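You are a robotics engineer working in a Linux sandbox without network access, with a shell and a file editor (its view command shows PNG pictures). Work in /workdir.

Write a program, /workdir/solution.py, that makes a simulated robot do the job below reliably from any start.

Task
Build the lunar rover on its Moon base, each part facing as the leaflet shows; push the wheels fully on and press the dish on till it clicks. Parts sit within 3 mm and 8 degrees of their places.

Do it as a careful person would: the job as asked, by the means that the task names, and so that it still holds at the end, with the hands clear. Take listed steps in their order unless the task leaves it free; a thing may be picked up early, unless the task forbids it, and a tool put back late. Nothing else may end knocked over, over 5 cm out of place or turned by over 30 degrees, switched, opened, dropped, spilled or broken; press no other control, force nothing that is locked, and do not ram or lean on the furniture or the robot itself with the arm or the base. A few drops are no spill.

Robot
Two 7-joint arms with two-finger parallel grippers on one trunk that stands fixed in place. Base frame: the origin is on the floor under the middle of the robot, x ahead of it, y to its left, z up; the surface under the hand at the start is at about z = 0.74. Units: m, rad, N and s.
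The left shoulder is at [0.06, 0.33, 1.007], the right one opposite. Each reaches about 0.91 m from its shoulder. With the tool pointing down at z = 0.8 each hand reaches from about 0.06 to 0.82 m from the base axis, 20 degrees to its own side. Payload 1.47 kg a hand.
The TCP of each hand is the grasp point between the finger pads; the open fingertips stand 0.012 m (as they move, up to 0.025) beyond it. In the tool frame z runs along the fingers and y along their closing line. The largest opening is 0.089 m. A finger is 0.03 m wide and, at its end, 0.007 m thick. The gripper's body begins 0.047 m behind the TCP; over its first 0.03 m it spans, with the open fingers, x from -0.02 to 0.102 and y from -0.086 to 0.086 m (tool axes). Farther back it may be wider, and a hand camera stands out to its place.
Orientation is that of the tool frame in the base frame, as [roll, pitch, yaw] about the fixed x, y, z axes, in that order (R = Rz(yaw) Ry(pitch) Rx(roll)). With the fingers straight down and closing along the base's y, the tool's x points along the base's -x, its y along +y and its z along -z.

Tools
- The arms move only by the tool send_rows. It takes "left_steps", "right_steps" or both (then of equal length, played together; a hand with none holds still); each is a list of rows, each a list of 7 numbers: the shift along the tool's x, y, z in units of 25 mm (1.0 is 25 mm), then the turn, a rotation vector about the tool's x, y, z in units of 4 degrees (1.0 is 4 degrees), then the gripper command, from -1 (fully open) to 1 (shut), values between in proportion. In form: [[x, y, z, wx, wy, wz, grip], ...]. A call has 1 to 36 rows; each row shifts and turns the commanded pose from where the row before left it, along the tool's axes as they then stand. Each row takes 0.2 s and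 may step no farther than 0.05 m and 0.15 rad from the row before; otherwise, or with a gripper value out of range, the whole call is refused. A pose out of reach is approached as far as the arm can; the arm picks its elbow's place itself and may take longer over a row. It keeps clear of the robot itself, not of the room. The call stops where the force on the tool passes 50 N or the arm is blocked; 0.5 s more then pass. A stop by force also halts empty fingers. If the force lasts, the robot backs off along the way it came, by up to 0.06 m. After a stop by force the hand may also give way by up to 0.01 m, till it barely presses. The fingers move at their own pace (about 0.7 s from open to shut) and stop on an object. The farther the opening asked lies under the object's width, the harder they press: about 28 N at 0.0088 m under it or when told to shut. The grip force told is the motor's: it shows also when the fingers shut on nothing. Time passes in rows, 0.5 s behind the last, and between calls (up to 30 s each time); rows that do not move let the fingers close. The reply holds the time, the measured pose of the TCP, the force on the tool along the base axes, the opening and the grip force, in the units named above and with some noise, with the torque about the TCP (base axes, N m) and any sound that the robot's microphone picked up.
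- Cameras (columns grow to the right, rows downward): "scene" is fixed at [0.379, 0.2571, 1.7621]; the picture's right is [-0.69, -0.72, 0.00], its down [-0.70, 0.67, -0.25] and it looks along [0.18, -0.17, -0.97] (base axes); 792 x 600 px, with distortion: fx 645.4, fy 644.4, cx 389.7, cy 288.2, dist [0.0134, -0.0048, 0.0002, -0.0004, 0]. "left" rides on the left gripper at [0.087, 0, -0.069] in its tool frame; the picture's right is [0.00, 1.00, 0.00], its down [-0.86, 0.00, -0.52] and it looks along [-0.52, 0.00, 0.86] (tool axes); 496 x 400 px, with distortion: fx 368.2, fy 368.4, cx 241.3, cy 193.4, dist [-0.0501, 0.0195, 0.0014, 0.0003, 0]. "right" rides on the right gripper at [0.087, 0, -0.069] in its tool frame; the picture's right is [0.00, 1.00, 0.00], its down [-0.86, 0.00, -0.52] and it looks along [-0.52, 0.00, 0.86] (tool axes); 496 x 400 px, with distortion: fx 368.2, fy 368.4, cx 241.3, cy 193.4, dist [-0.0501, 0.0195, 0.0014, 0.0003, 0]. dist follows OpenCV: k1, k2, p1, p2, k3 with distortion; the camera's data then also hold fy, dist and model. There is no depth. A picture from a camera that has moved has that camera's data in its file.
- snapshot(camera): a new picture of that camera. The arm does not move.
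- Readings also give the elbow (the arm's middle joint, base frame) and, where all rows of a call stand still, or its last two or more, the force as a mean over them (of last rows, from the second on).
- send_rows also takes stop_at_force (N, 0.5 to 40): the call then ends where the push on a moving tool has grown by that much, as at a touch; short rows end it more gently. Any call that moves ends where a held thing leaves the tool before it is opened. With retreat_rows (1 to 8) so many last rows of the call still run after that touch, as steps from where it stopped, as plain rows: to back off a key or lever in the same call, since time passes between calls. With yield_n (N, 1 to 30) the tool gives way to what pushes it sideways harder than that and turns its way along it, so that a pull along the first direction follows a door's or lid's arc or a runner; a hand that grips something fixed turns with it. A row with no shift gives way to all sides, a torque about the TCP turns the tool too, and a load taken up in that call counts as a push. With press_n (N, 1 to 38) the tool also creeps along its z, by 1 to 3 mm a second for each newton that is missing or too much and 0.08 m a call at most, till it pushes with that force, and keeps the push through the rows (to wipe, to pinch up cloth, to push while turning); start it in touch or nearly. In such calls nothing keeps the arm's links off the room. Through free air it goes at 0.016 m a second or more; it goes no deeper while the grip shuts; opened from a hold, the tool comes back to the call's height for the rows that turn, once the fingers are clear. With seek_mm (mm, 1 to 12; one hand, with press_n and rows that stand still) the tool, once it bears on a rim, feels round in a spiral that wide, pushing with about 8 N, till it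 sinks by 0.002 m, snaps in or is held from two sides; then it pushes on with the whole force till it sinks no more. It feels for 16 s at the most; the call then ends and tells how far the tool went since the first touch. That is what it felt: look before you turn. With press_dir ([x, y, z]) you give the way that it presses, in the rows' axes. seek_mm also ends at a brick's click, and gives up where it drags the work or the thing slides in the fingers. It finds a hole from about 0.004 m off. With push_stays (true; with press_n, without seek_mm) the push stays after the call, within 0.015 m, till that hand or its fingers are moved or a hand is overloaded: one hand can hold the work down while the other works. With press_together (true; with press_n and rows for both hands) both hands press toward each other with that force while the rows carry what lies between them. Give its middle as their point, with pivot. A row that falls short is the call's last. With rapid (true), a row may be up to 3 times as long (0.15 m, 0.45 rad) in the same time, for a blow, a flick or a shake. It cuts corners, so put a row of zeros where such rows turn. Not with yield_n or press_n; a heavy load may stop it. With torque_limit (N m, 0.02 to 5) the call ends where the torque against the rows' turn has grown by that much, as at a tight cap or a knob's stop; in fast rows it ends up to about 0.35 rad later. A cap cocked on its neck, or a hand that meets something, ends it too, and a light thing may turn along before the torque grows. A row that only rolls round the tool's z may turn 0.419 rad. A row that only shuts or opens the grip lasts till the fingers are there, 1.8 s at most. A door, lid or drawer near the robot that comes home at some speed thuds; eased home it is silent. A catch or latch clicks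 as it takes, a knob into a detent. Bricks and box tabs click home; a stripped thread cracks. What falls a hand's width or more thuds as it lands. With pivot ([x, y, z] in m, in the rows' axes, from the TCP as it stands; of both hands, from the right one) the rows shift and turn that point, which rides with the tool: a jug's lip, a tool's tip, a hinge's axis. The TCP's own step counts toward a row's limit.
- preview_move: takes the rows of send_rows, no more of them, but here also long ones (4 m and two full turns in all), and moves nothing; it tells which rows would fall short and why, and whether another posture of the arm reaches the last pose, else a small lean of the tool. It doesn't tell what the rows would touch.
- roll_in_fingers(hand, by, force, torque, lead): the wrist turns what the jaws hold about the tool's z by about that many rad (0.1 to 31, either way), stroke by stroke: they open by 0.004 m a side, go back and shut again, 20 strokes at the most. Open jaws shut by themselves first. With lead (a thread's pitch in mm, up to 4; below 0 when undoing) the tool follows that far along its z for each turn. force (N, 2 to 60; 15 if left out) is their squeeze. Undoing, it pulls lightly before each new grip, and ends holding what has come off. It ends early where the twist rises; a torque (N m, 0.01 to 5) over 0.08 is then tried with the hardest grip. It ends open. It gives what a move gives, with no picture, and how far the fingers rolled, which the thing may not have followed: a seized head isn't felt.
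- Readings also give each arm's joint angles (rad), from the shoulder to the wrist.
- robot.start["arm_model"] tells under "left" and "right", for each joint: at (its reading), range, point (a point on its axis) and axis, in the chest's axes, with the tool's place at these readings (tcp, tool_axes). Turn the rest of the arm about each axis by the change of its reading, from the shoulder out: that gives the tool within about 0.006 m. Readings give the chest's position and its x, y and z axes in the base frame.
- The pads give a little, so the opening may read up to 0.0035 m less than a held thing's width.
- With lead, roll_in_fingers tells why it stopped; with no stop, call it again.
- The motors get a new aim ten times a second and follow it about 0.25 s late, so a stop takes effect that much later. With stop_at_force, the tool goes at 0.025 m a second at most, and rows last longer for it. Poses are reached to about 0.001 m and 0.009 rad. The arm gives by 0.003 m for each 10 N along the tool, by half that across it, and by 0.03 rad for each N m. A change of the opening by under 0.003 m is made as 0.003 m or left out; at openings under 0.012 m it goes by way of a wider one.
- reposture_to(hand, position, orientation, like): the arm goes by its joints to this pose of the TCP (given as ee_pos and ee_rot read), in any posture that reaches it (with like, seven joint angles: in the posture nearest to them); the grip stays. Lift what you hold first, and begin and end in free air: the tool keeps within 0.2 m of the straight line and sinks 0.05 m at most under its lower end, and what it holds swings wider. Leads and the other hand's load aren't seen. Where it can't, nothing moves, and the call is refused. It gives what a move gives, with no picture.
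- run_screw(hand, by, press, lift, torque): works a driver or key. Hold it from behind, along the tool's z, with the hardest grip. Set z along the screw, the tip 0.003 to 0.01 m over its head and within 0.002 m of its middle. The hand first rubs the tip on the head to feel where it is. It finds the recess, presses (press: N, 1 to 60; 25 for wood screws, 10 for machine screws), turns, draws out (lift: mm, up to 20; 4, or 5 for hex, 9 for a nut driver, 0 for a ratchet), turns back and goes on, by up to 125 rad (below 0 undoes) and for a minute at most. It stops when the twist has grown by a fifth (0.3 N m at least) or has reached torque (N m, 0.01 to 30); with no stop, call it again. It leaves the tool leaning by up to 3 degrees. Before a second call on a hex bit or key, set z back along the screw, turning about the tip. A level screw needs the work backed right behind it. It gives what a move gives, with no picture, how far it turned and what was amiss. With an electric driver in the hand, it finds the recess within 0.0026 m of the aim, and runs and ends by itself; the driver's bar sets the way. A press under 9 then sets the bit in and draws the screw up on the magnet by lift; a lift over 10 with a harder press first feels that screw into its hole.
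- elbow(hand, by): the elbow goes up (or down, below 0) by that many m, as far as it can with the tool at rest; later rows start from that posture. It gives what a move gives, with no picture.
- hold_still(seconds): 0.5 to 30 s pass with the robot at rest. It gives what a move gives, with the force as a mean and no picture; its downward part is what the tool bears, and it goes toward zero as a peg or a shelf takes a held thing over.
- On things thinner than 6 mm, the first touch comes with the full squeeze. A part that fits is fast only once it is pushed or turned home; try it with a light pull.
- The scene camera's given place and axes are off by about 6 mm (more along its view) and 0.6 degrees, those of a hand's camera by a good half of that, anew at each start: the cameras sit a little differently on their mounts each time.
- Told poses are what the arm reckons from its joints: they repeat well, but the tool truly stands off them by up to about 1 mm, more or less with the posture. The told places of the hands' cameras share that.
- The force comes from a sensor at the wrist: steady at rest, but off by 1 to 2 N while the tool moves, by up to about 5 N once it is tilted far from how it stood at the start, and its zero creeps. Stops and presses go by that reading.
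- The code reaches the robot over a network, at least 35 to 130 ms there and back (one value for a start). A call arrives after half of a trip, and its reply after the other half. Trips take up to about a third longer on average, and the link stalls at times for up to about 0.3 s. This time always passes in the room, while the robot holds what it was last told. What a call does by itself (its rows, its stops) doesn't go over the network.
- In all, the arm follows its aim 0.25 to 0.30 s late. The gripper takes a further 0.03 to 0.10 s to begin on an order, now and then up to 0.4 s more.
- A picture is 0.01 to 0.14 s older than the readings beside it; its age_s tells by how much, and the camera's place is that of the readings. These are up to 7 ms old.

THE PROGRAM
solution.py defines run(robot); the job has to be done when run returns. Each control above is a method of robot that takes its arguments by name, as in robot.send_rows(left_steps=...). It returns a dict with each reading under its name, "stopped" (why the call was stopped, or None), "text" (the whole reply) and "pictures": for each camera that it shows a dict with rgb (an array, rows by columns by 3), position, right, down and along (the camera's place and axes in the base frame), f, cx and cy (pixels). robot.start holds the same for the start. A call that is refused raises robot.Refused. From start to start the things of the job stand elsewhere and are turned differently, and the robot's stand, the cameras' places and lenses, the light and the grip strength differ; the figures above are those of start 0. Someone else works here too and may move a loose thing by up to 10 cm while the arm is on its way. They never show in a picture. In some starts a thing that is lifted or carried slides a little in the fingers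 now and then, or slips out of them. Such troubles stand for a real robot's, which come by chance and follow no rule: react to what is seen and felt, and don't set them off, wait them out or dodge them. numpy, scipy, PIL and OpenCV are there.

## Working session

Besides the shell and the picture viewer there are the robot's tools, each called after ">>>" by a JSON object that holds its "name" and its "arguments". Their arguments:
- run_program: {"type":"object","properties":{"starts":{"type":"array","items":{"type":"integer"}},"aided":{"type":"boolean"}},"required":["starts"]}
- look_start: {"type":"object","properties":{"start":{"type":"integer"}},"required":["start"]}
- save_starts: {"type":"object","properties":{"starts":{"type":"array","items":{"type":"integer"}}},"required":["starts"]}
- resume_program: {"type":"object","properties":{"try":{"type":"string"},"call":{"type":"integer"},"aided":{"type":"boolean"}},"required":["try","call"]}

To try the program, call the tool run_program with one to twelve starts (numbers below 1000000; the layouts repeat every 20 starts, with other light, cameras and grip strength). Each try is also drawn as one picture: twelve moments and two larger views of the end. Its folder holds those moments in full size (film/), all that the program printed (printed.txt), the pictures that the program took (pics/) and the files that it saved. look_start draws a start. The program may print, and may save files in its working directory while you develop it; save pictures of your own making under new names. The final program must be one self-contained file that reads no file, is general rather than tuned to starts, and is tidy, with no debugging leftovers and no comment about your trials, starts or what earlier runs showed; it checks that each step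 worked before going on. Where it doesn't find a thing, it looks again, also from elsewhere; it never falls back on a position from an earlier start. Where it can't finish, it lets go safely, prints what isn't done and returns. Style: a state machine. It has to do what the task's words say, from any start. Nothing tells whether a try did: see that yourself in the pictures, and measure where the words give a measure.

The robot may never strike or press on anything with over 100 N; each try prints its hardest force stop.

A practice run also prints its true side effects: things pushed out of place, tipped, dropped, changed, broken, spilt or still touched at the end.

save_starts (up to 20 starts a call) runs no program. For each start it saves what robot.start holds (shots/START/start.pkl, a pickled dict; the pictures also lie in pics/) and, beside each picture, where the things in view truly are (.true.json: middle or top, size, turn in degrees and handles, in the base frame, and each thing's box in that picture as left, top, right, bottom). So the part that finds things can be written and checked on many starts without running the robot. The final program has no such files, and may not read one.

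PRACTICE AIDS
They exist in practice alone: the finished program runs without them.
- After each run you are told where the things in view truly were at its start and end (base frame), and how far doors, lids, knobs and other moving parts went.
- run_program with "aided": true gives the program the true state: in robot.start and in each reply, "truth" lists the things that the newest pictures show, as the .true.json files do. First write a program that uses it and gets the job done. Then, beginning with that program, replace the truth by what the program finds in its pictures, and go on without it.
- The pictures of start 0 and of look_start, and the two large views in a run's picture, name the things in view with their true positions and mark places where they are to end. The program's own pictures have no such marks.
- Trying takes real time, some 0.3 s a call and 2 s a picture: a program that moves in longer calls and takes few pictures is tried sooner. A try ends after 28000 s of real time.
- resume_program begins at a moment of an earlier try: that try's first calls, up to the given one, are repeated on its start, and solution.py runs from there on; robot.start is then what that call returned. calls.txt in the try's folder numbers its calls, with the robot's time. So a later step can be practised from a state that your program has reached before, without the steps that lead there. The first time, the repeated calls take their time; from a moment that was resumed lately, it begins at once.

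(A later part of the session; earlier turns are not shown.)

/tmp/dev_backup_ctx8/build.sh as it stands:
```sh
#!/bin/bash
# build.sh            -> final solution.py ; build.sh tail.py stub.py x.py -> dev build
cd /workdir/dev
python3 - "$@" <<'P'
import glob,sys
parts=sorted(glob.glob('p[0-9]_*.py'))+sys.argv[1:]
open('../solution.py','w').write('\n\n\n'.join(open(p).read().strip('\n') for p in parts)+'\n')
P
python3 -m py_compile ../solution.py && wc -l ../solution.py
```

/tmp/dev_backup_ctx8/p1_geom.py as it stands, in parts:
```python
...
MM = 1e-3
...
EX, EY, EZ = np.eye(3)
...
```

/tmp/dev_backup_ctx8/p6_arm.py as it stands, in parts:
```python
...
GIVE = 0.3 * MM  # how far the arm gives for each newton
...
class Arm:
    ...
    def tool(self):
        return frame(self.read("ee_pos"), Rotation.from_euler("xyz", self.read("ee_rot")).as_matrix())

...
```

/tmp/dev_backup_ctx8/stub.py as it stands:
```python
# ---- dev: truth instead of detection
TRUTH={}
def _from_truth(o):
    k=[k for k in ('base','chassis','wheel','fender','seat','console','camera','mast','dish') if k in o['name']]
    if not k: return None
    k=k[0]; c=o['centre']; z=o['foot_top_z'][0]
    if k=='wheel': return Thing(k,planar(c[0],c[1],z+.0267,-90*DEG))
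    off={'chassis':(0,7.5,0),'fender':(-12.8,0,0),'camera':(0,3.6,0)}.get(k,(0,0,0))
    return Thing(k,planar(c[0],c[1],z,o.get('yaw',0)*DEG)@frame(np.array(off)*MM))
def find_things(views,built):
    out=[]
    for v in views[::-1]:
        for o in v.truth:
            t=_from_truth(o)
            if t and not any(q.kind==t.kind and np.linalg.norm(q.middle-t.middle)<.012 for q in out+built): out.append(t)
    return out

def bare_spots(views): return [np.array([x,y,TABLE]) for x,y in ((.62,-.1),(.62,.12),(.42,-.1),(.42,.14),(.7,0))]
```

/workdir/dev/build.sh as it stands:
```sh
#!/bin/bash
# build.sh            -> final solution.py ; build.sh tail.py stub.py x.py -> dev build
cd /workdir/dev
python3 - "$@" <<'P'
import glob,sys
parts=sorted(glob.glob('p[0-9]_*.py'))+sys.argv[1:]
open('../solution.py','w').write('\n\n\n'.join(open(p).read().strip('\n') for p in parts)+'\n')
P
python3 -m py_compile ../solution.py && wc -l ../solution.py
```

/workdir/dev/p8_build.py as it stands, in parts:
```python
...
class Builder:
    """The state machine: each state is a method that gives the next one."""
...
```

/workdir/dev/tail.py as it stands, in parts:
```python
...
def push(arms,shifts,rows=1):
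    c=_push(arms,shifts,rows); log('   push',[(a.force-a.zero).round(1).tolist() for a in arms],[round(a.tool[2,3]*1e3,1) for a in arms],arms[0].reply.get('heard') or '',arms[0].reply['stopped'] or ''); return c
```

View /workdir/pics/m.png

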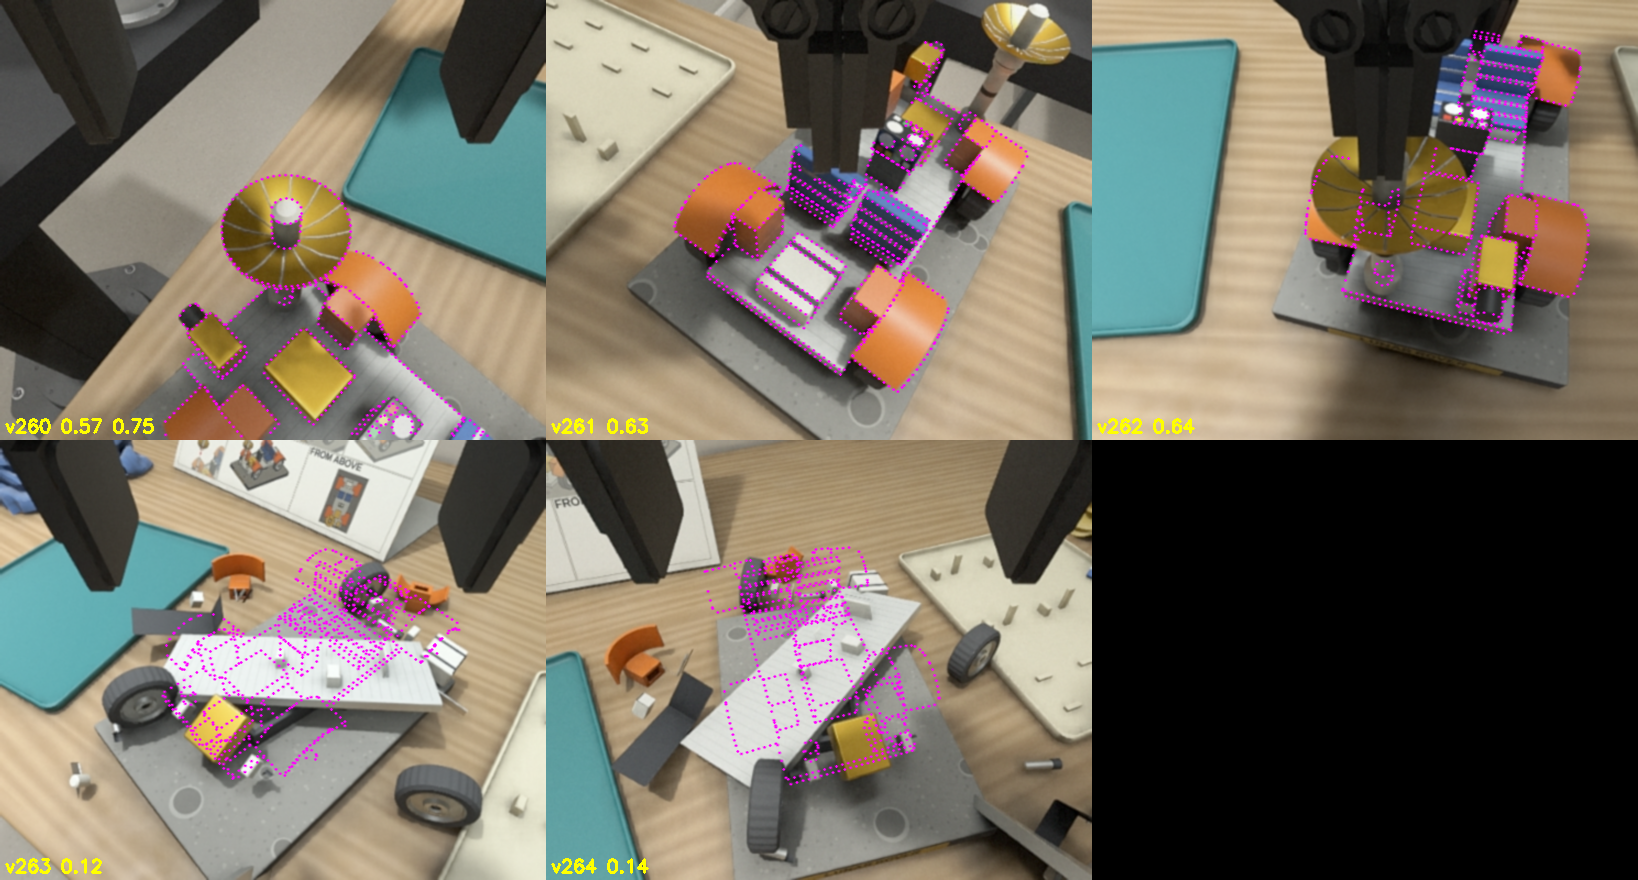

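```bash
cd /workdir/dev; sed -n 1,175p p2_models.py
```

```text
# ---------------------------------------------------------------- the kit
# Every part has its origin under the middle of its socket; +y is the rover's rear.

def trapezoid(front_half, rear_half, front, rear, z):
    return [(-front_half, front, z), (front_half, front, z), (rear_half, rear, z), (-rear_half, rear, z)]


def base_shape():
    shape = Shape().box((-84.9, 84.9), (-124.5, 124.5), (0, 15), GREY, crease=1.0)
    shape.loft([trapezoid(16.8, 27.1, -45.8, 40.1, 15), trapezoid(16.8, 27.1, -45.8, 40.1, 31.3),
                trapezoid(13.8, 23.1, -42.4, 36.6, 31.3), trapezoid(12.4, 21.7, -41, 35.2, 29.9),
                trapezoid(12.4, 21.7, -41, 35.2, 15)], BLACK)
    for x, y, radius in ((-66.9, 97.4, 9.7), (-18.6, 86.1, 6.6), (-18.2, 61.8, 7.5), (-34.4, 44.4, 8.6),
                         (47.2, 75.2, 9.5), (-53.2, 7.3, 6), (37.7, -52.7, 4.6), (-60.6, -90, 5.7),
                         (16.8, -106.4, 9.4)):
        shape.mark(circle(radius, 15, 2, 12) + (x, y, 0), EZ, 0.5, closed=True)
    return shape


def chassis_shape():
    shape = Shape().box((-42.4, 42.4), (-114.9, 99.9), (26.4, 33.7), GREY)
    shape.loft([trapezoid(11.5, 20.5, -40, 34, z) for z in (0, 26.4)], BLACK, crease=0, outline=0.1)
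    stud, faint = (33.7, 44), {"crease": 0.4, "outline": 0.4}
    for side in (-1, 1):
        for y in (-68, 68):
            shape.lathe([(3, side * 46.2), (3, side * 65.6), (2, side * 66.6)], GREY, (0, y, 30), 0, 12, crease=0)
            shape.lathe([(3.9, side * 42.4), (3.9, side * 46.2)], BLACK, (0, y, 30), 0, 12)
            shape.box(span(side * 33, 6.8), span(y, 12.8), stud, GREY, **faint)
        shape.box(span(side * 21, 15.8), span(22, 9.8), stud, GREY, **faint)
    shape.box(span(0, 13.8), span(-20, 6.8), stud, GREY, **faint)
    shape.box(span(24, 7.9), span(-103, 7.9), stud, GREY, **faint)
    shape.lathe([(4.4, stud[0]), (4.4, stud[1])], GREY, (-24, -103, 0), 2, 12, **faint)
    shape.box(span(0, 29.2), (-79.7, -44.6), (33.7, 51.7), GOLD)
    shape.box(span(0, 29.7), (60.3, 93.7), (33.7, 51.6), GREY, **faint)
    for y in (66.1, 69.1, 85.1, 88.1):
        shape.mark([(-15, y, 51.9), (15, y, 51.9)], EZ)
    return shape


def wheel_shape():
    shape = Shape().lathe([(18.4, -5), (18.4, -8.6), (24.5, -8.6), (26.8, -6.6), (26.8, 6.6), (24.5, 8.6),
                           (18.4, 8.6), (18.4, 5)], BLACK, axis=0, sides=36, crease=0)
    shape.lathe([(7, -8.1), (7, 8.1)], GREY, axis=0, sides=16, crease=0.2, outline=0.2)
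    for halves in ((17.5, 6), (13.5, 13.5), (6, 17.5)):
        shape.decal((0, 0, 0), (5.1, *halves), GREY)
    for side in (-1, 1):
        shape.mark(circle(18.4, side * 8.6, 0, 24), side * EX, closed=True)
        shape.mark(circle(3.1, side * 8.1, 0, 12), side * EX, closed=True)
    return shape


def fender_shape():
    shape = Shape().box(span(0, 14.7), span(0, 21.8), (0, 28.3), ORANGE)
    section = ((7.2, 29.7), (33, 29.7), (33, 32.5), (7.2, 32.5))
    return shape.loft([[(x, r * np.sin(a), r * np.cos(a) - 4.2) for x, r in section]
                       for a in np.linspace(-59.4, 59.4, 17) * DEG], ORANGE, crease=0.2)


def seat_shape():
    shape = Shape().box(span(0, 30), span(0, 26), (0, 12), GREY, crease=0.3, outline=0.4)
    shape.box(span(0, 33.5), (-16.5, 16.8), (12, 16.3), BLUE, crease=0.3)
    shape.box(span(0, 33.3), (11.5, 16.9), (16.3, 45), BLUE, crease=0.3)
    for y in (-9.75, -7.45, 1.25, 3.55):
        shape.mark([(-16.7, y, 16.5), (16.7, y, 16.5)], EZ)
    for z in (25.15, 27.45, 35.05, 37.35):
        shape.mark([(-16.7, 11.2, z), (16.7, 11.2, z)], -EY, 0.5)
        shape.mark([(-16.7, 17.2, z), (16.7, 17.2, z)], EY, 0.5)
    return shape


def console_shape():
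    shape = Shape().box(span(0, 23.7), span(0, 15.8), (0, 22.5), BLACK, crease=0.1)
    shape.box(span(0, 27.5), span(0, 15.6), (22.5, 41), BLACK, crease=0.2)
    shape.decal((0, 0, 41), (14, 8, 0.1), GREY)
    for x in (-7, 7):
        shape.mark(circle(4.8, 41, 2, 12) * (1, 0.83, 1) + (x, 2.4, 0), EZ, closed=True)
        shape.mark(circle(4.7, 7.8, 1, 12) + (x, 0, 34.2), EY, closed=True)
        shape.decal((x, 2.4, 41), (4.3, 3.6, 0.1), WHITE).decal((x, 7.8, 34.2), (4.3, 0.1, 4.3), WHITE)
    for x in (-9.2, -3.1, 3.1, 9.2):
        shape.mark(circle(2.4, 41, 2, 4) * (1, 0.83, 1) + (x, -4.8, 0), EZ, 0.5, closed=True)
    return shape


def camera_shape():
    shape = Shape().box(span(0, 17.9), span(0, 17.9), (0, 11.6), GREY)
    shape.box(span(0, 8.5), span(0, 8), (11.6, 22.4), GREY, crease=0.2, outline=0.5)
    shape.box(span(0, 15.4), (-9.7, 13.7), (22.4, 37.4), GOLD)
    return shape.lathe([(5.6, -9.7), (5.6, -20.7)], BLACK, (0, 0, 29.9), 1, 16, crease=0.2)


def mast_shape():
    shape = Shape().lathe([(9.5, 0), (9.5, 12), (5.9, 12), (5.9, 55), (8, 55), (8, 58), (4, 58), (4, 65.2)], WHITE)
    for z in (34.3, 38):
        ring = circle(6.1, z, 2, 16)
        shape.mark(ring, unit((ring + np.roll(ring, -1, 0)) * (1, 1, 0)), 1.5, closed=True)
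    return shape


def dish_shape():
    shape = Shape().lathe([(8.9, 0), (8.9, 11)], GREY)
    shape.lathe([(8.9, 11), (17.4, 12), (27, 18.1), (27, 20.8), (17.4, 14.5), (6, 11.9)], GOLD, sides=36, crease=0.3)
    return shape.lathe([(6, 11.9), (6, 32.6)], GREY)


SHAPES = {"base": base_shape(), "chassis": chassis_shape(), "wheel": wheel_shape(), "fender": fender_shape(),
          "seat": seat_shape(), "console": console_shape(), "camera": camera_shape(), "mast": mast_shape(),
          "dish": dish_shape()}
ROUND = {"wheel": EX, "mast": EZ, "dish": EZ}
TABLE = 0.740
FLOORS = (TABLE, TABLE + 4 * MM)  # the table's top and the trays' floor


@lru_cache(None)
def symmetries(kind):
    """The turns that leave a part looking as before."""
    if kind not in ROUND:
        return np.eye(4)[None]
    return np.array([frame(rotation=rot(EZ * flip * DEG) @ rot(ROUND[kind] * angle * DEG))
                     for flip in ((0, 180) if kind == "wheel" else (0,)) for angle in range(0, 360, 15)])


def squared(kind, pose):
    """The same pose, but for a round part spun about its axis so that its y is level."""
    if kind not in ROUND or abs(pose[2, :3] @ ROUND[kind]) > 0.999:
        return pose
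    angle = np.arctan2(-pose[2, 1], pose[2, :3] @ np.cross(ROUND[kind], EY))
    return pose @ frame(rotation=rot(ROUND[kind] * angle))


def levelling(up):
    """A turn that brings this direction straight up."""
    return Rotation.align_vectors([EZ, EX], [up, EX + 0.01 * EY], [1e6, 1])[0].as_matrix()


@lru_cache(None)
def rests(kind):
    """The ways that a part can lie on a level top, upright first: poses that put its weight over the origin."""
    tris = SHAPES[kind].tris
    volumes = np.linalg.det(tris)
    weight = 1.15 * volumes @ tris.sum(1) / (4 * volumes.sum())  # the socket at the origin is hollow
    planes = ConvexHull(tris.reshape(-1, 3)).equations
    downs, heights = planes[:, :3], -planes[:, :3] @ weight - planes[:, 3]
    stable = ((weight + heights[:, None] * downs) @ downs.T + planes[:, 3]).max(1) < 0.02 * MM
    found = []
    for k in sorted(np.flatnonzero(stable), key=lambda k: downs[k, 2]):
        if all((symmetries(kind)[:, :3, :3] @ downs[k] @ pose[2, :3]).min() > -np.cos(12 * DEG) for pose in found):
            axes = levelling(-downs[k])
            found.append(squared(kind, frame(EZ * heights[k] - axes @ weight, axes)))
    return found[:1] if kind in ("base", "chassis") else found


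@lru_cache(None)
def attitudes(kind):
    """Tilts near enough together for all the ways that a part can lie against things: poses that stand on z = 0."""
    count, found = (420 if kind == "chassis" else 110), []
    for k in range(36 if kind == "chassis" else count):
        height = 1 - 2 * k / (count - 1)
        up = np.r_[np.sqrt(1 - height ** 2) * np.array([np.cos(2.39996 * k), np.sin(2.39996 * k)]), height]
        if all((symmetries(kind)[:, :3, :3] @ up @ pose[2, :3]).max() < 1 - 3 / count for pose in found):
            found.append(squared(kind, frame(-EZ * (SHAPES[kind].cloud @ up).min(), levelling(up))))
    return found


@dataclass(eq=False)
class Thing:
    kind: str
    pose: np.ndarray
    shape: Shape = None

    def __post_init__(self):
        self.shape = self.shape or SHAPES[self.kind]

    @property
    def cloud(self):
        return apply(self.pose, self.shape.cloud)
```

```bash
cd /workdir/runs; ls -d 01[1-4]*; for r in 013* 014*; do echo "== $r"; grep -n -B6 -A1 "crash" $r/dev.txt | cut -c1-200 | head -20; done; ls ../dev/x*.py
```

```text
011_start12
012_start12
013_start12
014_start12
014_start22
014_start26
014_start30
014_start33
014_start35
== 013_start12
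97-   #224 t333 r 1  [0.5789, -0.0537, 0.9072] F [0.4, -0.2, 1.9] o 0.0  
98-   #225 t334 r 6 {'press_n': 8} [0.58, -0.0537, 0.9068] F [0.1, -0.8, 8.4] o 0.0  
99-   #226 t336 r 6 {'press_n': 14} [0.5809, -0.0534, 0.906] F [-0.3, -1.6, 13.4] o 0.0  
100-   #227 t338 r 6 {'press_n': 20} [0.582, -0.0532, 0.9055] F [-0.3, -2.4, 19.2] o 0.0  
101-   #228 t340 r 6 {'press_n': 26} [0.583, -0.0531, 0.9039] F [-0.5, -3.0, 24.7] o 0.0  {'heard': 'snap'}
102-   #229 t342 r 6 {'press_n': 32} [0.585, -0.053, 0.9036] F [-0.5, -4.4, 31.7] o 0.0  
103:   #230 t344 r 6 {'press_n': 38} [0.5777, -0.0533, 0.8579] F [0.5, -0.1, -0.1] o 0.0  {'heard': 'crash, thud'}
104-   #232 t347 l 9  [0.4408, 0.0691, 0.8412] F [-2.2, 1.7, 4.6] o 0.0 stopped in row 4 (left hand): the force on the tool passed its limit at 50 N (the readings are from after the stop) 
== 014_start12
== 014_start22
54-chest position: [0.0001, 0.0001, 1.007]
55-chest axes: [[1.0, 0.0, 0.0], [0.0, 1.0, 0.0], [0.0, 0.0, 1.0]]
56-sep 0.05220386924872053
57-   #106 t150 l 1  [0.4884, 0.1351, 0.8338] F [0.3, -0.1, 1.1] o 0.0  
58-   #109 t158 r 8 {'stop_at_force': 2} [0.5175, 0.0031, 0.8334] F [-0.2, 0.0, 0.4] o 0.0 stopped in row 8 (right hand): force 
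59-   #110 t159 r 1  [0.5175, 0.0031, 0.8334] F [-0.5, -0.1, 2.0] o 0.0  
60:   #145 t187 l 1  [0.4853, 0.1373, 0.8254] F [-0.1, -0.4, -1.0] o 0.0 stopped in row 1 (right hand): the force on the tool passed its limit at 50 N (the readings are from after the stop) {'heard': 
61:['2.5+2.4', '2.8+4.2', '5.0+5.8', '7.0+5.7', '6.9+7.2', '9.0+8.9', '9.9+9.6', '12.1+9.9', '12.1+11.1', '14.0+12.4', '16.3+12.4', '15.3+14.2', '17.1+15.7', '19.2+15.5', '20.0+17.1', '20.2+18.8', '22
== 014_start26
== 014_start30
== 014_start33
== 014_start35
../dev/x1.py
../dev/x2.py
../dev/x3.py
../dev/x4.py
../dev/x5.py
../dev/x6.py
../dev/x7.py
../dev/x8.py
../dev/xhead.py
../dev/xlib.py
```

```bash
cd /workdir/runs; sed -n 85,112p 013_start12/dev.txt | cut -c1-220; for r in 014*; do echo "== $r"; tail -8 $r/dev.txt | cut -c1-1100; done; sed -n 175,244p ../dev/p2_models.py
```

```text
#204 t299 r168 INSERT dish 
#205 t301 r170 RELEASE dish off [0.4 0.1 0.7] [ 0.2 -0.1 -0.1]
   v12 measure_rover sup 0.72 moved [-0.2  0.5 -0.2] [ 0.2  0.4 -0. ]
   v12 release sup 0.72 moved [0.1 0.5 1.2] [-0.9  0.4 -0.3]
   judge dish short 1.2 aside 0.8 turn 1.0 sup 0.72 True
#210 t0 r174 CHOOSE dish 
#210 t0 r174 PRESS  
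   v13 measure_rover sup 0.69 moved [-0.5 -0.   0.2] [0.1 0.1 0.1]
   #217 t322 l 1  [0.4419, 0.0687, 0.8325] F [0.2, -0.3, -0.5] o 0.0  
   #218 t322 l 1  [0.442, 0.0687, 0.832] F [0.2, 0.0, 1.2] o 0.0  
   v14 measure_rover sup 0.70 moved [ 1.6 -1.  -0.6] [-0.  -0.1 -0. ]
   #223 t332 r 4 {'stop_at_force': 2} [0.5787, -0.0537, 0.9073] F [0.5, 0.0, 0.5] o 0.0 stopped in row 4 (right hand): force 
   #224 t333 r 1  [0.5789, -0.0537, 0.9072] F [0.4, -0.2, 1.9] o 0.0  
   #225 t334 r 6 {'press_n': 8} [0.58, -0.0537, 0.9068] F [0.1, -0.8, 8.4] o 0.0  
   #226 t336 r 6 {'press_n': 14} [0.5809, -0.0534, 0.906] F [-0.3, -1.6, 13.4] o 0.0  
   #227 t338 r 6 {'press_n': 20} [0.582, -0.0532, 0.9055] F [-0.3, -2.4, 19.2] o 0.0  
   #228 t340 r 6 {'press_n': 26} [0.583, -0.0531, 0.9039] F [-0.5, -3.0, 24.7] o 0.0  {'heard': 'snap'}
   #229 t342 r 6 {'press_n': 32} [0.585, -0.053, 0.9036] F [-0.5, -4.4, 31.7] o 0.0  
   #230 t344 r 6 {'press_n': 38} [0.5777, -0.0533, 0.8579] F [0.5, -0.1, -0.1] o 0.0  {'heard': 'crash, thud'}
   #232 t347 l 9  [0.4408, 0.0691, 0.8412] F [-2.2, 1.7, 4.6] o 0.0 stopped in row 4 (left hand): the force on the tool passed its limit at 50 N (the readings are from after the stop) 
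!! SETBACK didn't click
#232 t347 r243 CHOOSE dish 
#232 t347 r243 PRESS  
   v15 measure_rover sup 0.12 moved [5.2 7.3 0.2] [ 0.  -0.1  2.3]
   #238 t358 l 9 {'stop_at_force': 2} [0.4439, 0.0696, 0.8451] F [0.4, 0.0, -0.2] o 0.0 stopped in row 5 (left hand): force 
   #239 t359 l 1  [0.4441, 0.0696, 0.8446] F [0.2, -0.2, -0.2] o 0.0  
   #240 t360 l 1  [0.4441, 0.0697, 0.8446] F [0.3, 0.0, -0.2] o 0.0  
   #241 t361 l 1  [0.4442, 0.0695, 0.8434] F [0.3, -0.2, -0.4] o 0.0  
== 014_start12
chest axes: [[1.0, 0.0, 0.0], [0.0, 1.0, 0.0], [0.0, 0.0, 1.0]]
sep 0.04662347889054036
   #115 t173 l 1  [0.4395, 0.0637, 0.833] F [0.3, -0.2, 0.4] o 0.0  
   #116 t174 l 1  [0.4396, 0.0635, 0.832] F [0.2, -0.4, 0.7] o 0.0  
   #117 t174 l 1  [0.4395, 0.0636, 0.8319] F [-0.8, 0.1, 2.8] o 0.0  
   #120 t182 r 8 {'stop_at_force': 2} [0.5531, -0.0104, 0.8343] F [0.1, 0.0, 0.4] o 0.0 stopped in row 8 (right hand): force 
   #121 t183 r 1  [0.5532, -0.0103, 0.8343] F [-0.2, 0.0, 1.9] o 0.0  
['2.4+2.6', '2.7+4.4', '4.8+5.9', '7.2+5.8', '8.9+7.4', '9.2+8.1', '10.6+8.1', '12.1+9.6', '11.9+11.4', '14.4+11.4', '16.3+13.0', '16.0+13.4', '18.6+13.3', '19.2+15.1', '19.2+15.6', '21.2+15.5', '23.5+17.1', '25.5+18.8', '25.5+18.8', '26.3+19.5', '28.5+21.2', '28.4+22.8', '30.3+21.7', '32.8+23.4', '31.8+25.0', '33.6+25.3', '35.6+25.9', '37.9+27.3', '37.5+27.3', '40.1+29.0', '40.7+29.6', '40.7+29.6', '42.5+31.3']
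== 014_start22
chest position: [0.0001, 0.0001, 1.007]
chest axes: [[1.0, 0.0, 0.0], [0.0, 1.0, 0.0], [0.0, 0.0, 1.0]]
sep 0.05220386924872053
   #106 t150 l 1  [0.4884, 0.1351, 0.8338] F [0.3, -0.1, 1.1] o 0.0  
   #109 t158 r 8 {'stop_at_force': 2} [0.5175, 0.0031, 0.8334] F [-0.2, 0.0, 0.4] o 0.0 stopped in row 8 (right hand): force 
   #110 t159 r 1  [0.5175, 0.0031, 0.8334] F [-0.5, -0.1, 2.0] o 0.0  
   #145 t187 l 1  [0.4853, 0.1373, 0.8254] F [-0.1, -0.4, -1.0] o 0.0 stopped in row 1 (right hand): the force on the tool passed its limit at 50 N (the readings are from after the stop) {'heard': 'crash'}
['2.5+2.4', '2.8+4.2', '5.0+5.8', '7.0+5.7', '6.9+7.2', '9.0+8.9', '9.9+9.6', '12.1+9.9', '12.1+11.1', '14.0+12.4', '16.3+12.4', '15.3+14.2', '17.1+15.7', '19.2+15.5', '20.0+17.1', '20.2+18.8', '22.4+18.3', '23.3+19.7', '25.3+21.2', '25.2+23.1', '27.3+22.7', '28.7+23.6', '28.5+25.1', '29.3+24.9', '31.5+26.7', '33.5+28.4', '33.4+27.9', '34.7+29.6', '36.7+31.2', '35.7+32.4', '37.6+32.5', '39.8+33.5', '38.7+35.1', '40.9+35.0', '-1.0+-1.4crash']
== 014_start26
#86 t127 r121 SURVEY dish 
#100 t0 r139 CHOOSE dish 
#100 t0 r139 APPROACH dish right [ 500. -404.  744.] cost 11.8 w12 lean 0/0 roll 78/65
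   SHORT right [  78.9   -7.  -104.3] [  4.8   3.6 -35.2] [-2.328 -1.967  0.709  1.974  1.593  2.573  3.061]  approached as far as the arm can: row 8 (row 8: joint 7 at its end (1 is at the shoulder); short by 0.026 m and 0.122 rad)
right joints allow a turn about the tool's z of: [0.0, -6.109]
chest position: [-0.0001, -0.0002, 1.0069]
chest axes: [[1.0, -0.0001, 0.0], [0.0001, 1.0, 0.0], [0.0, 0.0, 1.0]]
!! SETBACK the hand didn't get there
== 014_start30
#79 t123 r118 SURVEY dish 
#93 t0 r139 CHOOSE dish 
#93 t0 r139 APPROACH dish right [ 470. -329.  744.] cost 10.8 w12 lean 0/0 roll 173/73
   SHORT right [  17.9  -62.9 -166.8] [  10.8   -0.2 -123.8] [-2.32  -1.819  0.588  1.803  1.51   2.705  3.061] of reach, approached as far as the arm can: row 7 (row 7: joint 7 at its end (1 is at the shoulder); short by 0.011 m and 0.14 rad)
right joints allow a turn about the tool's z of: [0.0, -6.283]
chest position: [0.0001, -0.0001, 1.0071]
chest axes: [[1.0, 0.0, 0.0], [0.0, 1.0, 0.0], [0.0, 0.0, 1.0]]
!! SETBACK the hand didn't get there
== 014_start33
   #124 t145 l 1  [0.5135, 0.0385, 0.7894] F [-1.7, 0.9, 4.4] o 0.0847  
   #125 t146 l 1  [0.5131, 0.0385, 0.7894] F [0.2, 0.1, 4.0] o 0.0847  
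   #126 t147 l 1  [0.5132, 0.0384, 0.7894] F [0.2, 1.0, 3.2] o 0.0847  
   #127 t148 l 1  [0.5132, 0.0384, 0.7894] F [0.4, 0.9, 3.2] o 0.0847  
   #128 t148 l 1  [0.5133, 0.0385, 0.7895] F [-0.2, -0.2, 3.4] o 0.0847  
   #129 t149 l 1  [0.5133, 0.0384, 0.7894] F [0.1, 1.0, 3.2] o 0.0847  
   #130 t150 l 1  [0.5133, 0.0385, 0.7894] F [0.1, 0.8, 4.2] o 0.0847  
!! SETBACK didn't go on
== 014_start35
   #95 t109 l 1  [0.5196, 0.0393, 0.8033] F [-6.3, -0.9, 9.4] o 0.0848  
!! SETBACK didn't go on
#96 t110 r133 ALIGN chassis 
   v16 measure_held sup 0.62 moved [ 0.  -0.  -0.2] [ 0.2 -0.1 -0. ]
   v17 measure_host sup 0.43 moved [ 2.1 -1.  -0. ] [-0.  -0.  -0.2]
   v17 measure_host sup 0.63 moved [ 2.1 -0.9 -0.2] [ 0.  -0.  -0.2]
   #101 t114 l 2 {'stop_at_force': 3} [0.5197, 0.0394, 0.8034] F [-0.3, -0.5, -0.3] o 0.0848 stopped in row 2 (left hand): force 
!! SETBACK met something on the way down
        return apply(self.pose, self.shape.cloud)

    @property
    def middle(self):
        return apply(self.pose, self.shape.middle)


@dataclass(eq=False)
class Place:
    """Where a part belongs on its host, the way that it goes on there, and how far."""
    kind: str
    host: str
    pose: np.ndarray
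    way: np.ndarray
    depth: float
    part: Thing = None
    done: bool = False


SAG = {"fender": frame((0.3 * MM, 0, 0.55 * MM), rot(EY * 4.5 * DEG))}  # a fender's weight leans it on its stud


def leaflet():
    """The places in the leaflet's order."""
    def stud(kind, x, y, yaw=0.0):
        return Place(kind, "chassis", planar(x * MM, y * MM, 33.7 * MM, yaw), -EZ, 10.4 * MM)

    corners = [(side, y) for side in (-1, 1) for y in (-68, 68)]
    return [Place("chassis", "base", frame(EZ * 15.5 * MM), -EZ, 16 * MM),
            *(Place("wheel", "chassis", frame(np.array([54.5 * side, y, 30]) * MM), -side * EX, 20.4 * MM)
              for side, y in corners),
            *(stud("fender", 33 * side, y, np.pi * (side < 0)) for side, y in corners),
            stud("seat", -21, 22), stud("seat", 21, 22), stud("console", 0, -20),
            stud("camera", 24, -103), stud("mast", -24, -103),
            Place("dish", "mast", frame(EZ * 58 * MM), -EZ, 7.2 * MM)]


# ---------------------------------------------------------------- the hand

OPEN, EMPTY = 0.0887, 0.002
DOWN = np.diag([-1.0, 1.0, -1.0])
CAMERA_PITCH = 31.1 * DEG
MOUNT = frame((0.087, 0, -0.069), rot(-EY * CAMERA_PITCH) @ rot(EZ * np.pi / 2))


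def finger_reach(opening):
    """How far the fingertips stand beyond the TCP."""
    return np.sqrt(0.055 ** 2 - ((opening - 0.0183) / 2) ** 2) - 0.031


@lru_cache(16)
def fingers_shape(opening):
    """Both fingers in the tool's axes, a little larger than they are."""
    tip, inner = finger_reach(opening) / MM, opening / 2 / MM
    shape = Shape()
    for side in (-1, 1):
        shape.box((-16.5, 16.5), (side * (inner - 0.4), side * (inner + 8.5)), (tip - 42, tip + 1), BLACK)
        shape.box((-11, 11), (side * (inner + 1), side * (inner + 18)), (tip - 75, tip - 9), BLACK)
    return shape


def finger_marks(opening):
    """The fingers' edges that the hand's camera sees against the room."""
    tip, inner = finger_reach(opening) / MM - 0.35, opening / 2 / MM
    shape = Shape()
    for side in (-1, 1):
        pad, joint, back = (side * (inner + y) for y in (0.1, 2, 7.66))
        shape.mark([(-14.3, pad, tip - 27), (-14.3, pad, tip + 0.1), (14.3, pad, tip + 0.1)], -side * EY)
        shape.mark([(15.4, joint, tip - 0.1), (15.4, back, tip - 0.1), (15.4, back, tip - 11)], EX)
    return shape
```

```bash
cd /workdir/dev; wc x[1-6].py; cat x6.py x5.py | head -90
```

```text
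  20   48  968 x1.py
  29   88 1401 x2.py
  30   81 1512 x3.py
  38  127 1985 x4.py
   1    3   29 x5.py
   2   10   79 x6.py
 120  357 5974 total
VERBOSE=True
STOP=lambda b,n: n=='choose' and sum(p.done for p in b.places)>=3
STOP=lambda b,n: n=='choose'
```

```bash
cd /workdir/dev
cat > x9.py <<'E'
# experiment: the load at which the chassis breaks
RATIO=(0.6,3.5)
_choose=Builder.choose
def choose(b):
    b.places=[p for p in b.places if p.kind in('chassis','mast','dish')]
    return _choose(b)
Builder.choose=choose
class Done(Exception): pass
def press_down(holder, presser):
    arms, lowest = (holder, presser), presser.tool[2, 3] - 7 * MM
    rows=[]
    for _ in range(90):
        hold, load = (arm.force - arm.zero for arm in arms)
        if load[2] > 44 or hold[2]>45 or presser.tool[2, 3] < lowest: break
        steps = np.clip((RATIO[0] * load[2] + RATIO[1] - hold[2]) * GIVE, -0.5 * MM, MM), 0.7 * MM * (hold[2] > (RATIO[0]-.1) * load[2])
        push(arms, [force * (1, 1, 0) * GIVE / 4 - EZ * step for force, step in zip((hold, load), steps)])
        h=holder.reply.get('heard')
        if h: print(h,'after',hold.round(1),load.round(1))
        if h and 'crash' in h: break
    print('last',hold.round(1),load.round(1))
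    raise Done
_run=run
def run(robot):
    try: _run(robot)
    except Done: pass
E
./build.sh tail.py x9.py
```

```text
2324 ../solution.py
```

>>> {"name": "run_program", "arguments": {"starts": [335,324,320,219,229,12], "aided": true}}

```text
start 335: the program ran to its end; ended at 280 s after 224 calls; force stops 1, the hardest at 61 N; side effects: rv chassis broken; picture: runs/024_start335/film.png
truly, at the start (base frame, m): moon base middle [0.525, 0.037, 0.756], turned -104.0 degrees; rover chassis middle [0.519, 0.368, 0.77], turned 85.0 degrees; rover wheel middle [0.452, -0.148, 0.77], turned -112.0 degrees; orange fender middle [0.541, -0.16, 0.758], turned -95.0 degrees; rover wheel middle [0.447, -0.198, 0.77], turned -112.0 degrees; orange fender middle [0.534, -0.232, 0.758], turned -95.0 degrees; rover wheel middle [0.442, -0.248, 0.77], turned -112.0 degrees; orange fender middle [0.636, -0.169, 0.758], turned -95.0 degrees; rover wheel middle [0.438, -0.298, 0.77], turned -112.0 degrees; orange fender middle [0.629, -0.241, 0.758], turned -95.0 degrees; blue rover seat middle [0.535, 0.237, 0.767], turned -86.0 degrees; blue rover seat middle [0.599, 0.242, 0.767], turned -86.0 degrees; black console middle [0.475, 0.235, 0.764], turned -86.0 degrees; gold camera middle [0.664, 0.247, 0.763], turned -86.0 degrees; antenna mast middle [0.631, -0.319, 0.777], turned -95.0 degrees; gold dish antenna middle [0.537, -0.308, 0.761], turned -95.0 degrees
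truly, at the end (base frame, m): moon base middle [0.524, 0.037, 0.756], turned -104.0 degrees; rover chassis middle [-8.46, 8.249, -59.974], turned -104.0 degrees; rover wheel middle [0.452, -0.148, 0.77], turned -88.0 degrees; orange fender middle [0.541, -0.16, 0.758], turned -95.0 degrees; rover wheel middle [0.447, -0.198, 0.77], turned -88.0 degrees; orange fender middle [0.534, -0.232, 0.758], turned -95.0 degrees; rover wheel middle [0.442, -0.248, 0.77], turned -88.0 degrees; orange fender middle [0.636, -0.169, 0.758], turned -95.0 degrees; rover wheel middle [0.438, -0.298, 0.77], turned -88.0 degrees; blue rover seat middle [0.537, 0.245, 0.767], turned -72.0 degrees; blue rover seat middle [0.599, 0.242, 0.767], turned -86.0 degrees; black console middle [0.475, 0.235, 0.764], turned -86.0 degrees; gold camera middle [0.664, 0.247, 0.763], turned -86.0 degrees; antenna mast middle [0.221, -0.046, 0.272], turned 128.0 degrees; gold dish antenna middle [0.289, 0.183, 0.693], turned -129.0 degrees; cream rover tray middle [0.539, -0.232, 0.755], turned -95.0 degrees
crash after [-1.5 -1.8 15.1] [-1.8  1.2 21.1]
last [-1.5 -1.8 15.1] [-1.8  1.2 21.1]
real 316 s, calls 224, pics 27

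start 324: the program ran to its end; ended at 260 s after 220 calls; force stops 0; side effects: rv chassis broken; picture: runs/024_start324/film.png
truly, at the start (base frame, m): moon base middle [0.595, 0.064, 0.756], turned -102.0 degrees; rover chassis middle [0.571, 0.376, 0.77], turned -90.0 degrees; rover wheel middle [0.495, -0.14, 0.77], turned -106.0 degrees; orange fender middle [0.585, -0.143, 0.758], turned -90.0 degrees; rover wheel middle [0.495, -0.19, 0.77], turned -106.0 degrees; orange fender middle [0.585, -0.216, 0.758], turned -90.0 degrees; rover wheel middle [0.495, -0.24, 0.77], turned -106.0 degrees; orange fender middle [0.68, -0.143, 0.758], turned -90.0 degrees; rover wheel middle [0.495, -0.29, 0.77], turned -106.0 degrees; orange fender middle [0.68, -0.216, 0.758], turned -90.0 degrees; blue rover seat middle [0.558, 0.264, 0.767], turned -90.0 degrees; blue rover seat middle [0.623, 0.264, 0.767], turned -90.0 degrees; black console middle [0.498, 0.268, 0.764], turned -90.0 degrees; gold camera middle [0.687, 0.264, 0.763], turned -90.0 degrees; antenna mast middle [0.69, -0.293, 0.777], turned -90.0 degrees; gold dish antenna middle [0.595, -0.291, 0.761], turned -90.0 degrees
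truly, at the end (base frame, m): moon base middle [0.594, 0.065, 0.756], turned -102.0 degrees; rover chassis middle [-8.411, 8.248, -59.974], turned -102.0 degrees; rover wheel middle [0.495, -0.14, 0.771], turned -167.0 degrees; orange fender middle [0.585, -0.143, 0.758], turned -90.0 degrees; rover wheel middle [0.495, -0.19, 0.771], turned -12.0 degrees; orange fender middle [0.585, -0.216, 0.758], turned -90.0 degrees; rover wheel middle [0.495, -0.24, 0.771], turned -4.0 degrees; orange fender middle [0.68, -0.143, 0.758], turned -90.0 degrees; rover wheel middle [0.495, -0.29, 0.771], turned -2.0 degrees; orange fender middle [0.68, -0.216, 0.758], turned -90.0 degrees; blue rover seat middle [0.558, 0.264, 0.767], turned -90.0 degrees; blue rover seat middle [0.623, 0.264, 0.767], turned -90.0 degrees; black console middle [0.498, 0.268, 0.764], turned -90.0 degrees; gold camera middle [0.687, 0.264, 0.763], turned -90.0 degrees; antenna mast middle [0.216, -0.106, 0.134], turned -127.0 degrees; gold dish antenna middle [0.24, -0.106, 0.168], turned 0.0 degrees
snap after [-2.4 -0.8 12.1] [-1.7  1.1 17.4]
crash, thud, thud after [-0.8 -0.1 17.4] [-3.   1.5 28.4]
last [-0.8 -0.1 17.4] [-3.   1.5 28.4]
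real 297 s, calls 220, pics 27

start 320: the program ran to its end; ended at 291 s after 240 calls; force stops 0; side effects: rv chassis broken; bit~0/5 is still touched; picture: runs/024_start320/film.png
truly, at the start (base frame, m): moon base middle [0.555, 0.104, 0.756], turned -176.0 degrees; rover chassis middle [0.583, 0.428, 0.77], turned -93.0 degrees; rover wheel middle [0.485, -0.106, 0.77], turned -112.0 degrees; orange fender middle [0.575, -0.103, 0.758], turned -86.0 degrees; rover wheel middle [0.488, -0.156, 0.77], turned -112.0 degrees; orange fender middle [0.603, -0.17, 0.758], turned 80.0 degrees; rover wheel middle [0.492, -0.206, 0.77], turned -112.0 degrees; orange fender middle [0.67, -0.096, 0.758], turned -86.0 degrees; rover wheel middle [0.495, -0.256, 0.77], turned -112.0 degrees; orange fender middle [0.675, -0.169, 0.758], turned -86.0 degrees; blue rover seat middle [0.565, 0.317, 0.767], turned -93.0 degrees; blue rover seat middle [0.63, 0.313, 0.767], turned -93.0 degrees; black console middle [0.505, 0.323, 0.764], turned -93.0 degrees; gold camera middle [0.694, 0.31, 0.763], turned -93.0 degrees; antenna mast middle [0.69, -0.246, 0.777], turned -86.0 degrees; gold dish antenna middle [0.595, -0.25, 0.761], turned -86.0 degrees
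truly, at the end (base frame, m): moon base middle [0.553, 0.109, 0.756], turned -177.0 degrees; rover chassis middle [-8.403, 8.304, -59.974], turned -176.0 degrees; rover wheel middle [0.485, -0.106, 0.771], turned 2.0 degrees; rover wheel middle [0.488, -0.156, 0.771], turned 2.0 degrees; orange fender middle [0.603, -0.17, 0.758], turned 80.0 degrees; orange fender middle [0.671, -0.097, 0.759], turned -82.0 degrees; rover wheel middle [0.495, -0.256, 0.771], turned -6.0 degrees; orange fender middle [0.675, -0.169, 0.758], turned -86.0 degrees; antenna mast middle [0.446, 0.256, 0.764], turned 103.0 degrees; gold dish antenna middle [0.407, 0.244, 0.774], turned 99.0 degrees; cream rover tray middle [0.585, -0.175, 0.755], turned -86.0 degrees; teal rover tray middle [0.584, 0.394, 0.745], turned -93.0 degrees; rover leaflet middle [0.919, 0.233, 0.873], turned -75.0 degrees
snap after [-0.3 -1.   9.4] [-1.2  0.6 13.4]
crash after [-0.5 -0.8 20.4] [-2.6  1.5 31.3]
last [-0.5 -0.8 20.4] [-2.6  1.5 31.3]
real 322 s, calls 240, pics 27

start 219: the program ran to its end; ended at 272 s after 231 calls; force stops 0; side effects: rv mast on the floor; rv dish on the floor; rv chassis broken; picture: runs/024_start219/film.png
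truly, at the start (base frame, m): moon base middle [0.413, 0.061, 0.756], turned -110.0 degrees; rover chassis middle [0.418, 0.36, 0.77], turned -83.0 degrees; rover wheel middle [0.345, -0.14, 0.77], turned -114.0 degrees; orange fender middle [0.435, -0.143, 0.758], turned -90.0 degrees; rover wheel middle [0.345, -0.19, 0.77], turned -114.0 degrees; orange fender middle [0.435, -0.216, 0.758], turned -90.0 degrees; rover wheel middle [0.345, -0.24, 0.77], turned -114.0 degrees; orange fender middle [0.53, -0.143, 0.758], turned -90.0 degrees; rover wheel middle [0.345, -0.29, 0.77], turned -114.0 degrees; orange fender middle [0.53, -0.216, 0.758], turned -90.0 degrees; blue rover seat middle [0.418, 0.248, 0.767], turned -83.0 degrees; blue rover seat middle [0.483, 0.255, 0.767], turned -83.0 degrees; black console middle [0.358, 0.243, 0.764], turned -83.0 degrees; gold camera middle [0.547, 0.263, 0.763], turned -83.0 degrees; antenna mast middle [0.54, -0.293, 0.777], turned -90.0 degrees; gold dish antenna middle [0.461, -0.311, 0.761], turned 88.0 degrees
truly, at the end (base frame, m): moon base middle [0.413, 0.061, 0.756], turned -110.0 degrees; rover chassis middle [-8.56, 8.249, -59.974], turned -110.0 degrees; rover wheel middle [0.345, -0.14, 0.771], turned -1.0 degrees; orange fender middle [0.435, -0.143, 0.758], turned -90.0 degrees; rover wheel middle [0.345, -0.19, 0.771], turned -1.0 degrees; orange fender middle [0.435, -0.216, 0.758], turned -90.0 degrees; rover wheel middle [0.345, -0.24, 0.771], turned -1.0 degrees; orange fender middle [0.53, -0.216, 0.758], turned -90.0 degrees; blue rover seat middle [0.418, 0.248, 0.767], turned -83.0 degrees; blue rover seat middle [0.483, 0.255, 0.767], turned -83.0 degrees; black console middle [0.358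, 0.243, 0.764], turned -83.0 degrees; gold camera middle [0.547, 0.263, 0.763], turned -83.0 degrees; antenna mast middle [0.275, 0.239, 0.016], turned -117.0 degrees; gold dish antenna middle [0.238, 0.258, 0.025], turned -133.0 degrees; cream rover tray middle [0.44, -0.215, 0.755], turned -90.0 degrees; teal rover tray middle [0.424, 0.327, 0.745], turned -83.0 degrees
snap after [-1.6 -1.1 13.3] [-2.2  1.4 19.7]
crash, thud after [-1.5 -1.5 19.6] [-2.1  2.2 31.5]
last [-1.5 -1.5 19.6] [-2.1  2.2 31.5]
real 312 s, calls 231, pics 27

start 229: the program ran to its end; ended at 393 s after 320 calls; force stops 0; side effects: rv chassis broken; bit~0/5 is still touched; picture: runs/024_start229/film.png
truly, at the start (base frame, m): moon base middle [0.637, 0.01, 0.756], turned -152.0 degrees; rover chassis middle [0.597, 0.342, 0.77], turned 83.0 degrees; rover wheel middle [0.495, -0.19, 0.77], turned -108.0 degrees; orange fender middle [0.585, -0.193, 0.758], turned -90.0 degrees; rover wheel middle [0.495, -0.24, 0.77], turned -108.0 degrees; orange fender middle [0.585, -0.266, 0.758], turned -90.0 degrees; rover wheel middle [0.495, -0.29, 0.77], turned -108.0 degrees; orange fender middle [0.68, -0.193, 0.758], turned -90.0 degrees; rover wheel middle [0.495, -0.34, 0.77], turned -108.0 degrees; orange fender middle [0.68, -0.266, 0.758], turned -90.0 degrees; blue rover seat middle [0.572, 0.221, 0.767], turned -92.0 degrees; blue rover seat middle [0.637, 0.218, 0.767], turned -92.0 degrees; black console middle [0.512, 0.226, 0.764], turned -92.0 degrees; gold camera middle [0.701, 0.216, 0.763], turned -92.0 degrees; antenna mast middle [0.69, -0.343, 0.777], turned -90.0 degrees; gold dish antenna middle [0.596, -0.35, 0.761], turned 136.0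 degrees
truly, at the end (base frame, m): moon base middle [0.636, 0.011, 0.756], turned -152.0 degrees; rover chassis middle [-8.406, 8.204, -59.974], turned -153.0 degrees; rover wheel middle [0.495, -0.19, 0.77], turned -95.0 degrees; orange fender middle [0.585, -0.193, 0.758], turned -90.0 degrees; rover wheel middle [0.495, -0.24, 0.77], turned -95.0 degrees; orange fender middle [0.585, -0.266, 0.758], turned -90.0 degrees; rover wheel middle [0.495, -0.29, 0.77], turned -95.0 degrees; orange fender middle [0.68, -0.193, 0.758], turned -90.0 degrees; orange fender middle [0.68, -0.266, 0.758], turned -90.0 degrees; blue rover seat middle [0.572, 0.221, 0.767], turned -92.0 degrees; black console middle [0.512, 0.226, 0.764], turned -92.0 degrees; antenna mast middle [0.561, 0.13, 0.764], turned -63.0 degrees; gold dish antenna middle [0.595, 0.155, 0.769], turned 119.0 degrees; cream rover tray middle [0.59, -0.265, 0.755], turned -90.0 degrees; teal rover tray middle [0.59, 0.298, 0.745], turned -92.0 degrees; rover leaflet middle [0.941, 0.209, 0.873], turned -79.0 degrees
dish: the grip failed
snap after [-1.2 -0.9 15.4] [-1.6  1.5 21. ]
crash after [-1.1 -0.2 17.4] [-2.2  2.3 26.5]
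last [-1.1 -0.2 17.4] [-2.2  2.3 26.5]
real 427 s, calls 320, pics 40

start 12: the program ran to its end; ended at 457 s after 362 calls; force stops 0; side effects: rv chassis broken; bit~0/5 is still touched; picture: runs/024_start12/film.png
truly, at the start (base frame, m): moon base middle [0.505, 0.021, 0.756], turned 57.0 degrees; rover chassis middle [0.537, 0.319, 0.77], turned -90.0 degrees; rover wheel middle [0.445, -0.19, 0.77], turned -114.0 degrees; orange fender middle [0.535, -0.193, 0.758], turned -90.0 degrees; rover wheel middle [0.445, -0.24, 0.77], turned -114.0 degrees; orange fender middle [0.535, -0.266, 0.758], turned -90.0 degrees; rover wheel middle [0.445, -0.29, 0.77], turned -114.0 degrees; orange fender middle [0.63, -0.193, 0.758], turned -90.0 degrees; rover wheel middle [0.445, -0.34, 0.77], turned -114.0 degrees; orange fender middle [0.63, -0.266, 0.758], turned -90.0 degrees; blue rover seat middle [0.525, 0.207, 0.767], turned -90.0 degrees; blue rover seat middle [0.59, 0.207, 0.767], turned -90.0 degrees; black console middle [0.465, 0.21, 0.764], turned -90.0 degrees; gold camera middle [0.654, 0.207, 0.763], turned -90.0 degrees; antenna mast middle [0.64, -0.343, 0.777], turned -90.0 degrees; gold dish antenna middle [0.573, -0.342, 0.761], turned -19.0 degrees
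truly, at the end (base frame, m): moon base middle [0.507, 0.02, 0.756], turned 57.0 degrees; rover chassis middle [-8.447, 8.193, -59.974], turned 57.0 degrees; rover wheel middle [0.445, -0.19, 0.771], turned -177.0 degrees; orange fender middle [0.535, -0.193, 0.758], turned -88.0 degrees; rover wheel middle [0.445, -0.24, 0.771], turned -175.0 degrees; rover wheel middle [0.445, -0.29, 0.771], turned -168.0 degrees; orange fender middle [0.63, -0.193, 0.758], turned -90.0 degrees; rover wheel middle [0.445, -0.34, 0.771], turned -20.0 degrees; orange fender middle [0.63, -0.266, 0.758], turned -90.0 degrees; blue rover seat middle [0.525, 0.207, 0.767], turned -90.0 degrees; blue rover seat middle [0.59, 0.207, 0.767], turned -90.0 degrees; black console middle [0.465, 0.21, 0.764], turned -90.0 degrees; gold camera middle [0.654, 0.207, 0.763], turned -90.0 degrees; antenna mast middle [0.509, -0.144, 0.761], turned 1.0 degrees; gold dish antenna middle [0.522, -0.105, 0.77], turned -3.0 degrees; teal rover tray middle [0.54, 0.285, 0.745], turned -90.0 degrees
dish: the way was cut short
snap after [-1.9  1.7 18.3] [-2.6 -0.9 25.7]
crash after [-1.4  0.3 19.6] [-3.1 -1.3 30.7]
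last [-1.4  0.3 19.6] [-3.1 -1.3 30.7]
real 490 s, calls 362, pics 42
```

```bash
cd /workdir/dev
grep PRESS ../runs/024*/dev.txt; C=$(grep PRESS ../runs/024_start335/dev.txt | head -1 | sed 's/#\([0-9]*\).*/\1/'); echo "RESUME=('024_start335',$C); RATIO=(1.3,3.5)" > xr.py; cat xr.py; ./build.sh tail.py x9.py xr.py
```

```text
../runs/024_start12/dev.txt:#306 t0 r386 PRESS dish 
../runs/024_start219/dev.txt:#182 t0 r234 PRESS dish 
../runs/024_start229/dev.txt:#267 t0 r334 PRESS dish 
../runs/024_start320/dev.txt:#182 t0 r236 PRESS dish 
../runs/024_start324/dev.txt:#170 t0 r222 PRESS dish 
../runs/024_start335/dev.txt:#185 t0 r251 PRESS dish 
RESUME=('024_start335',185); RATIO=(1.3,3.5)
2327 ../solution.py
```

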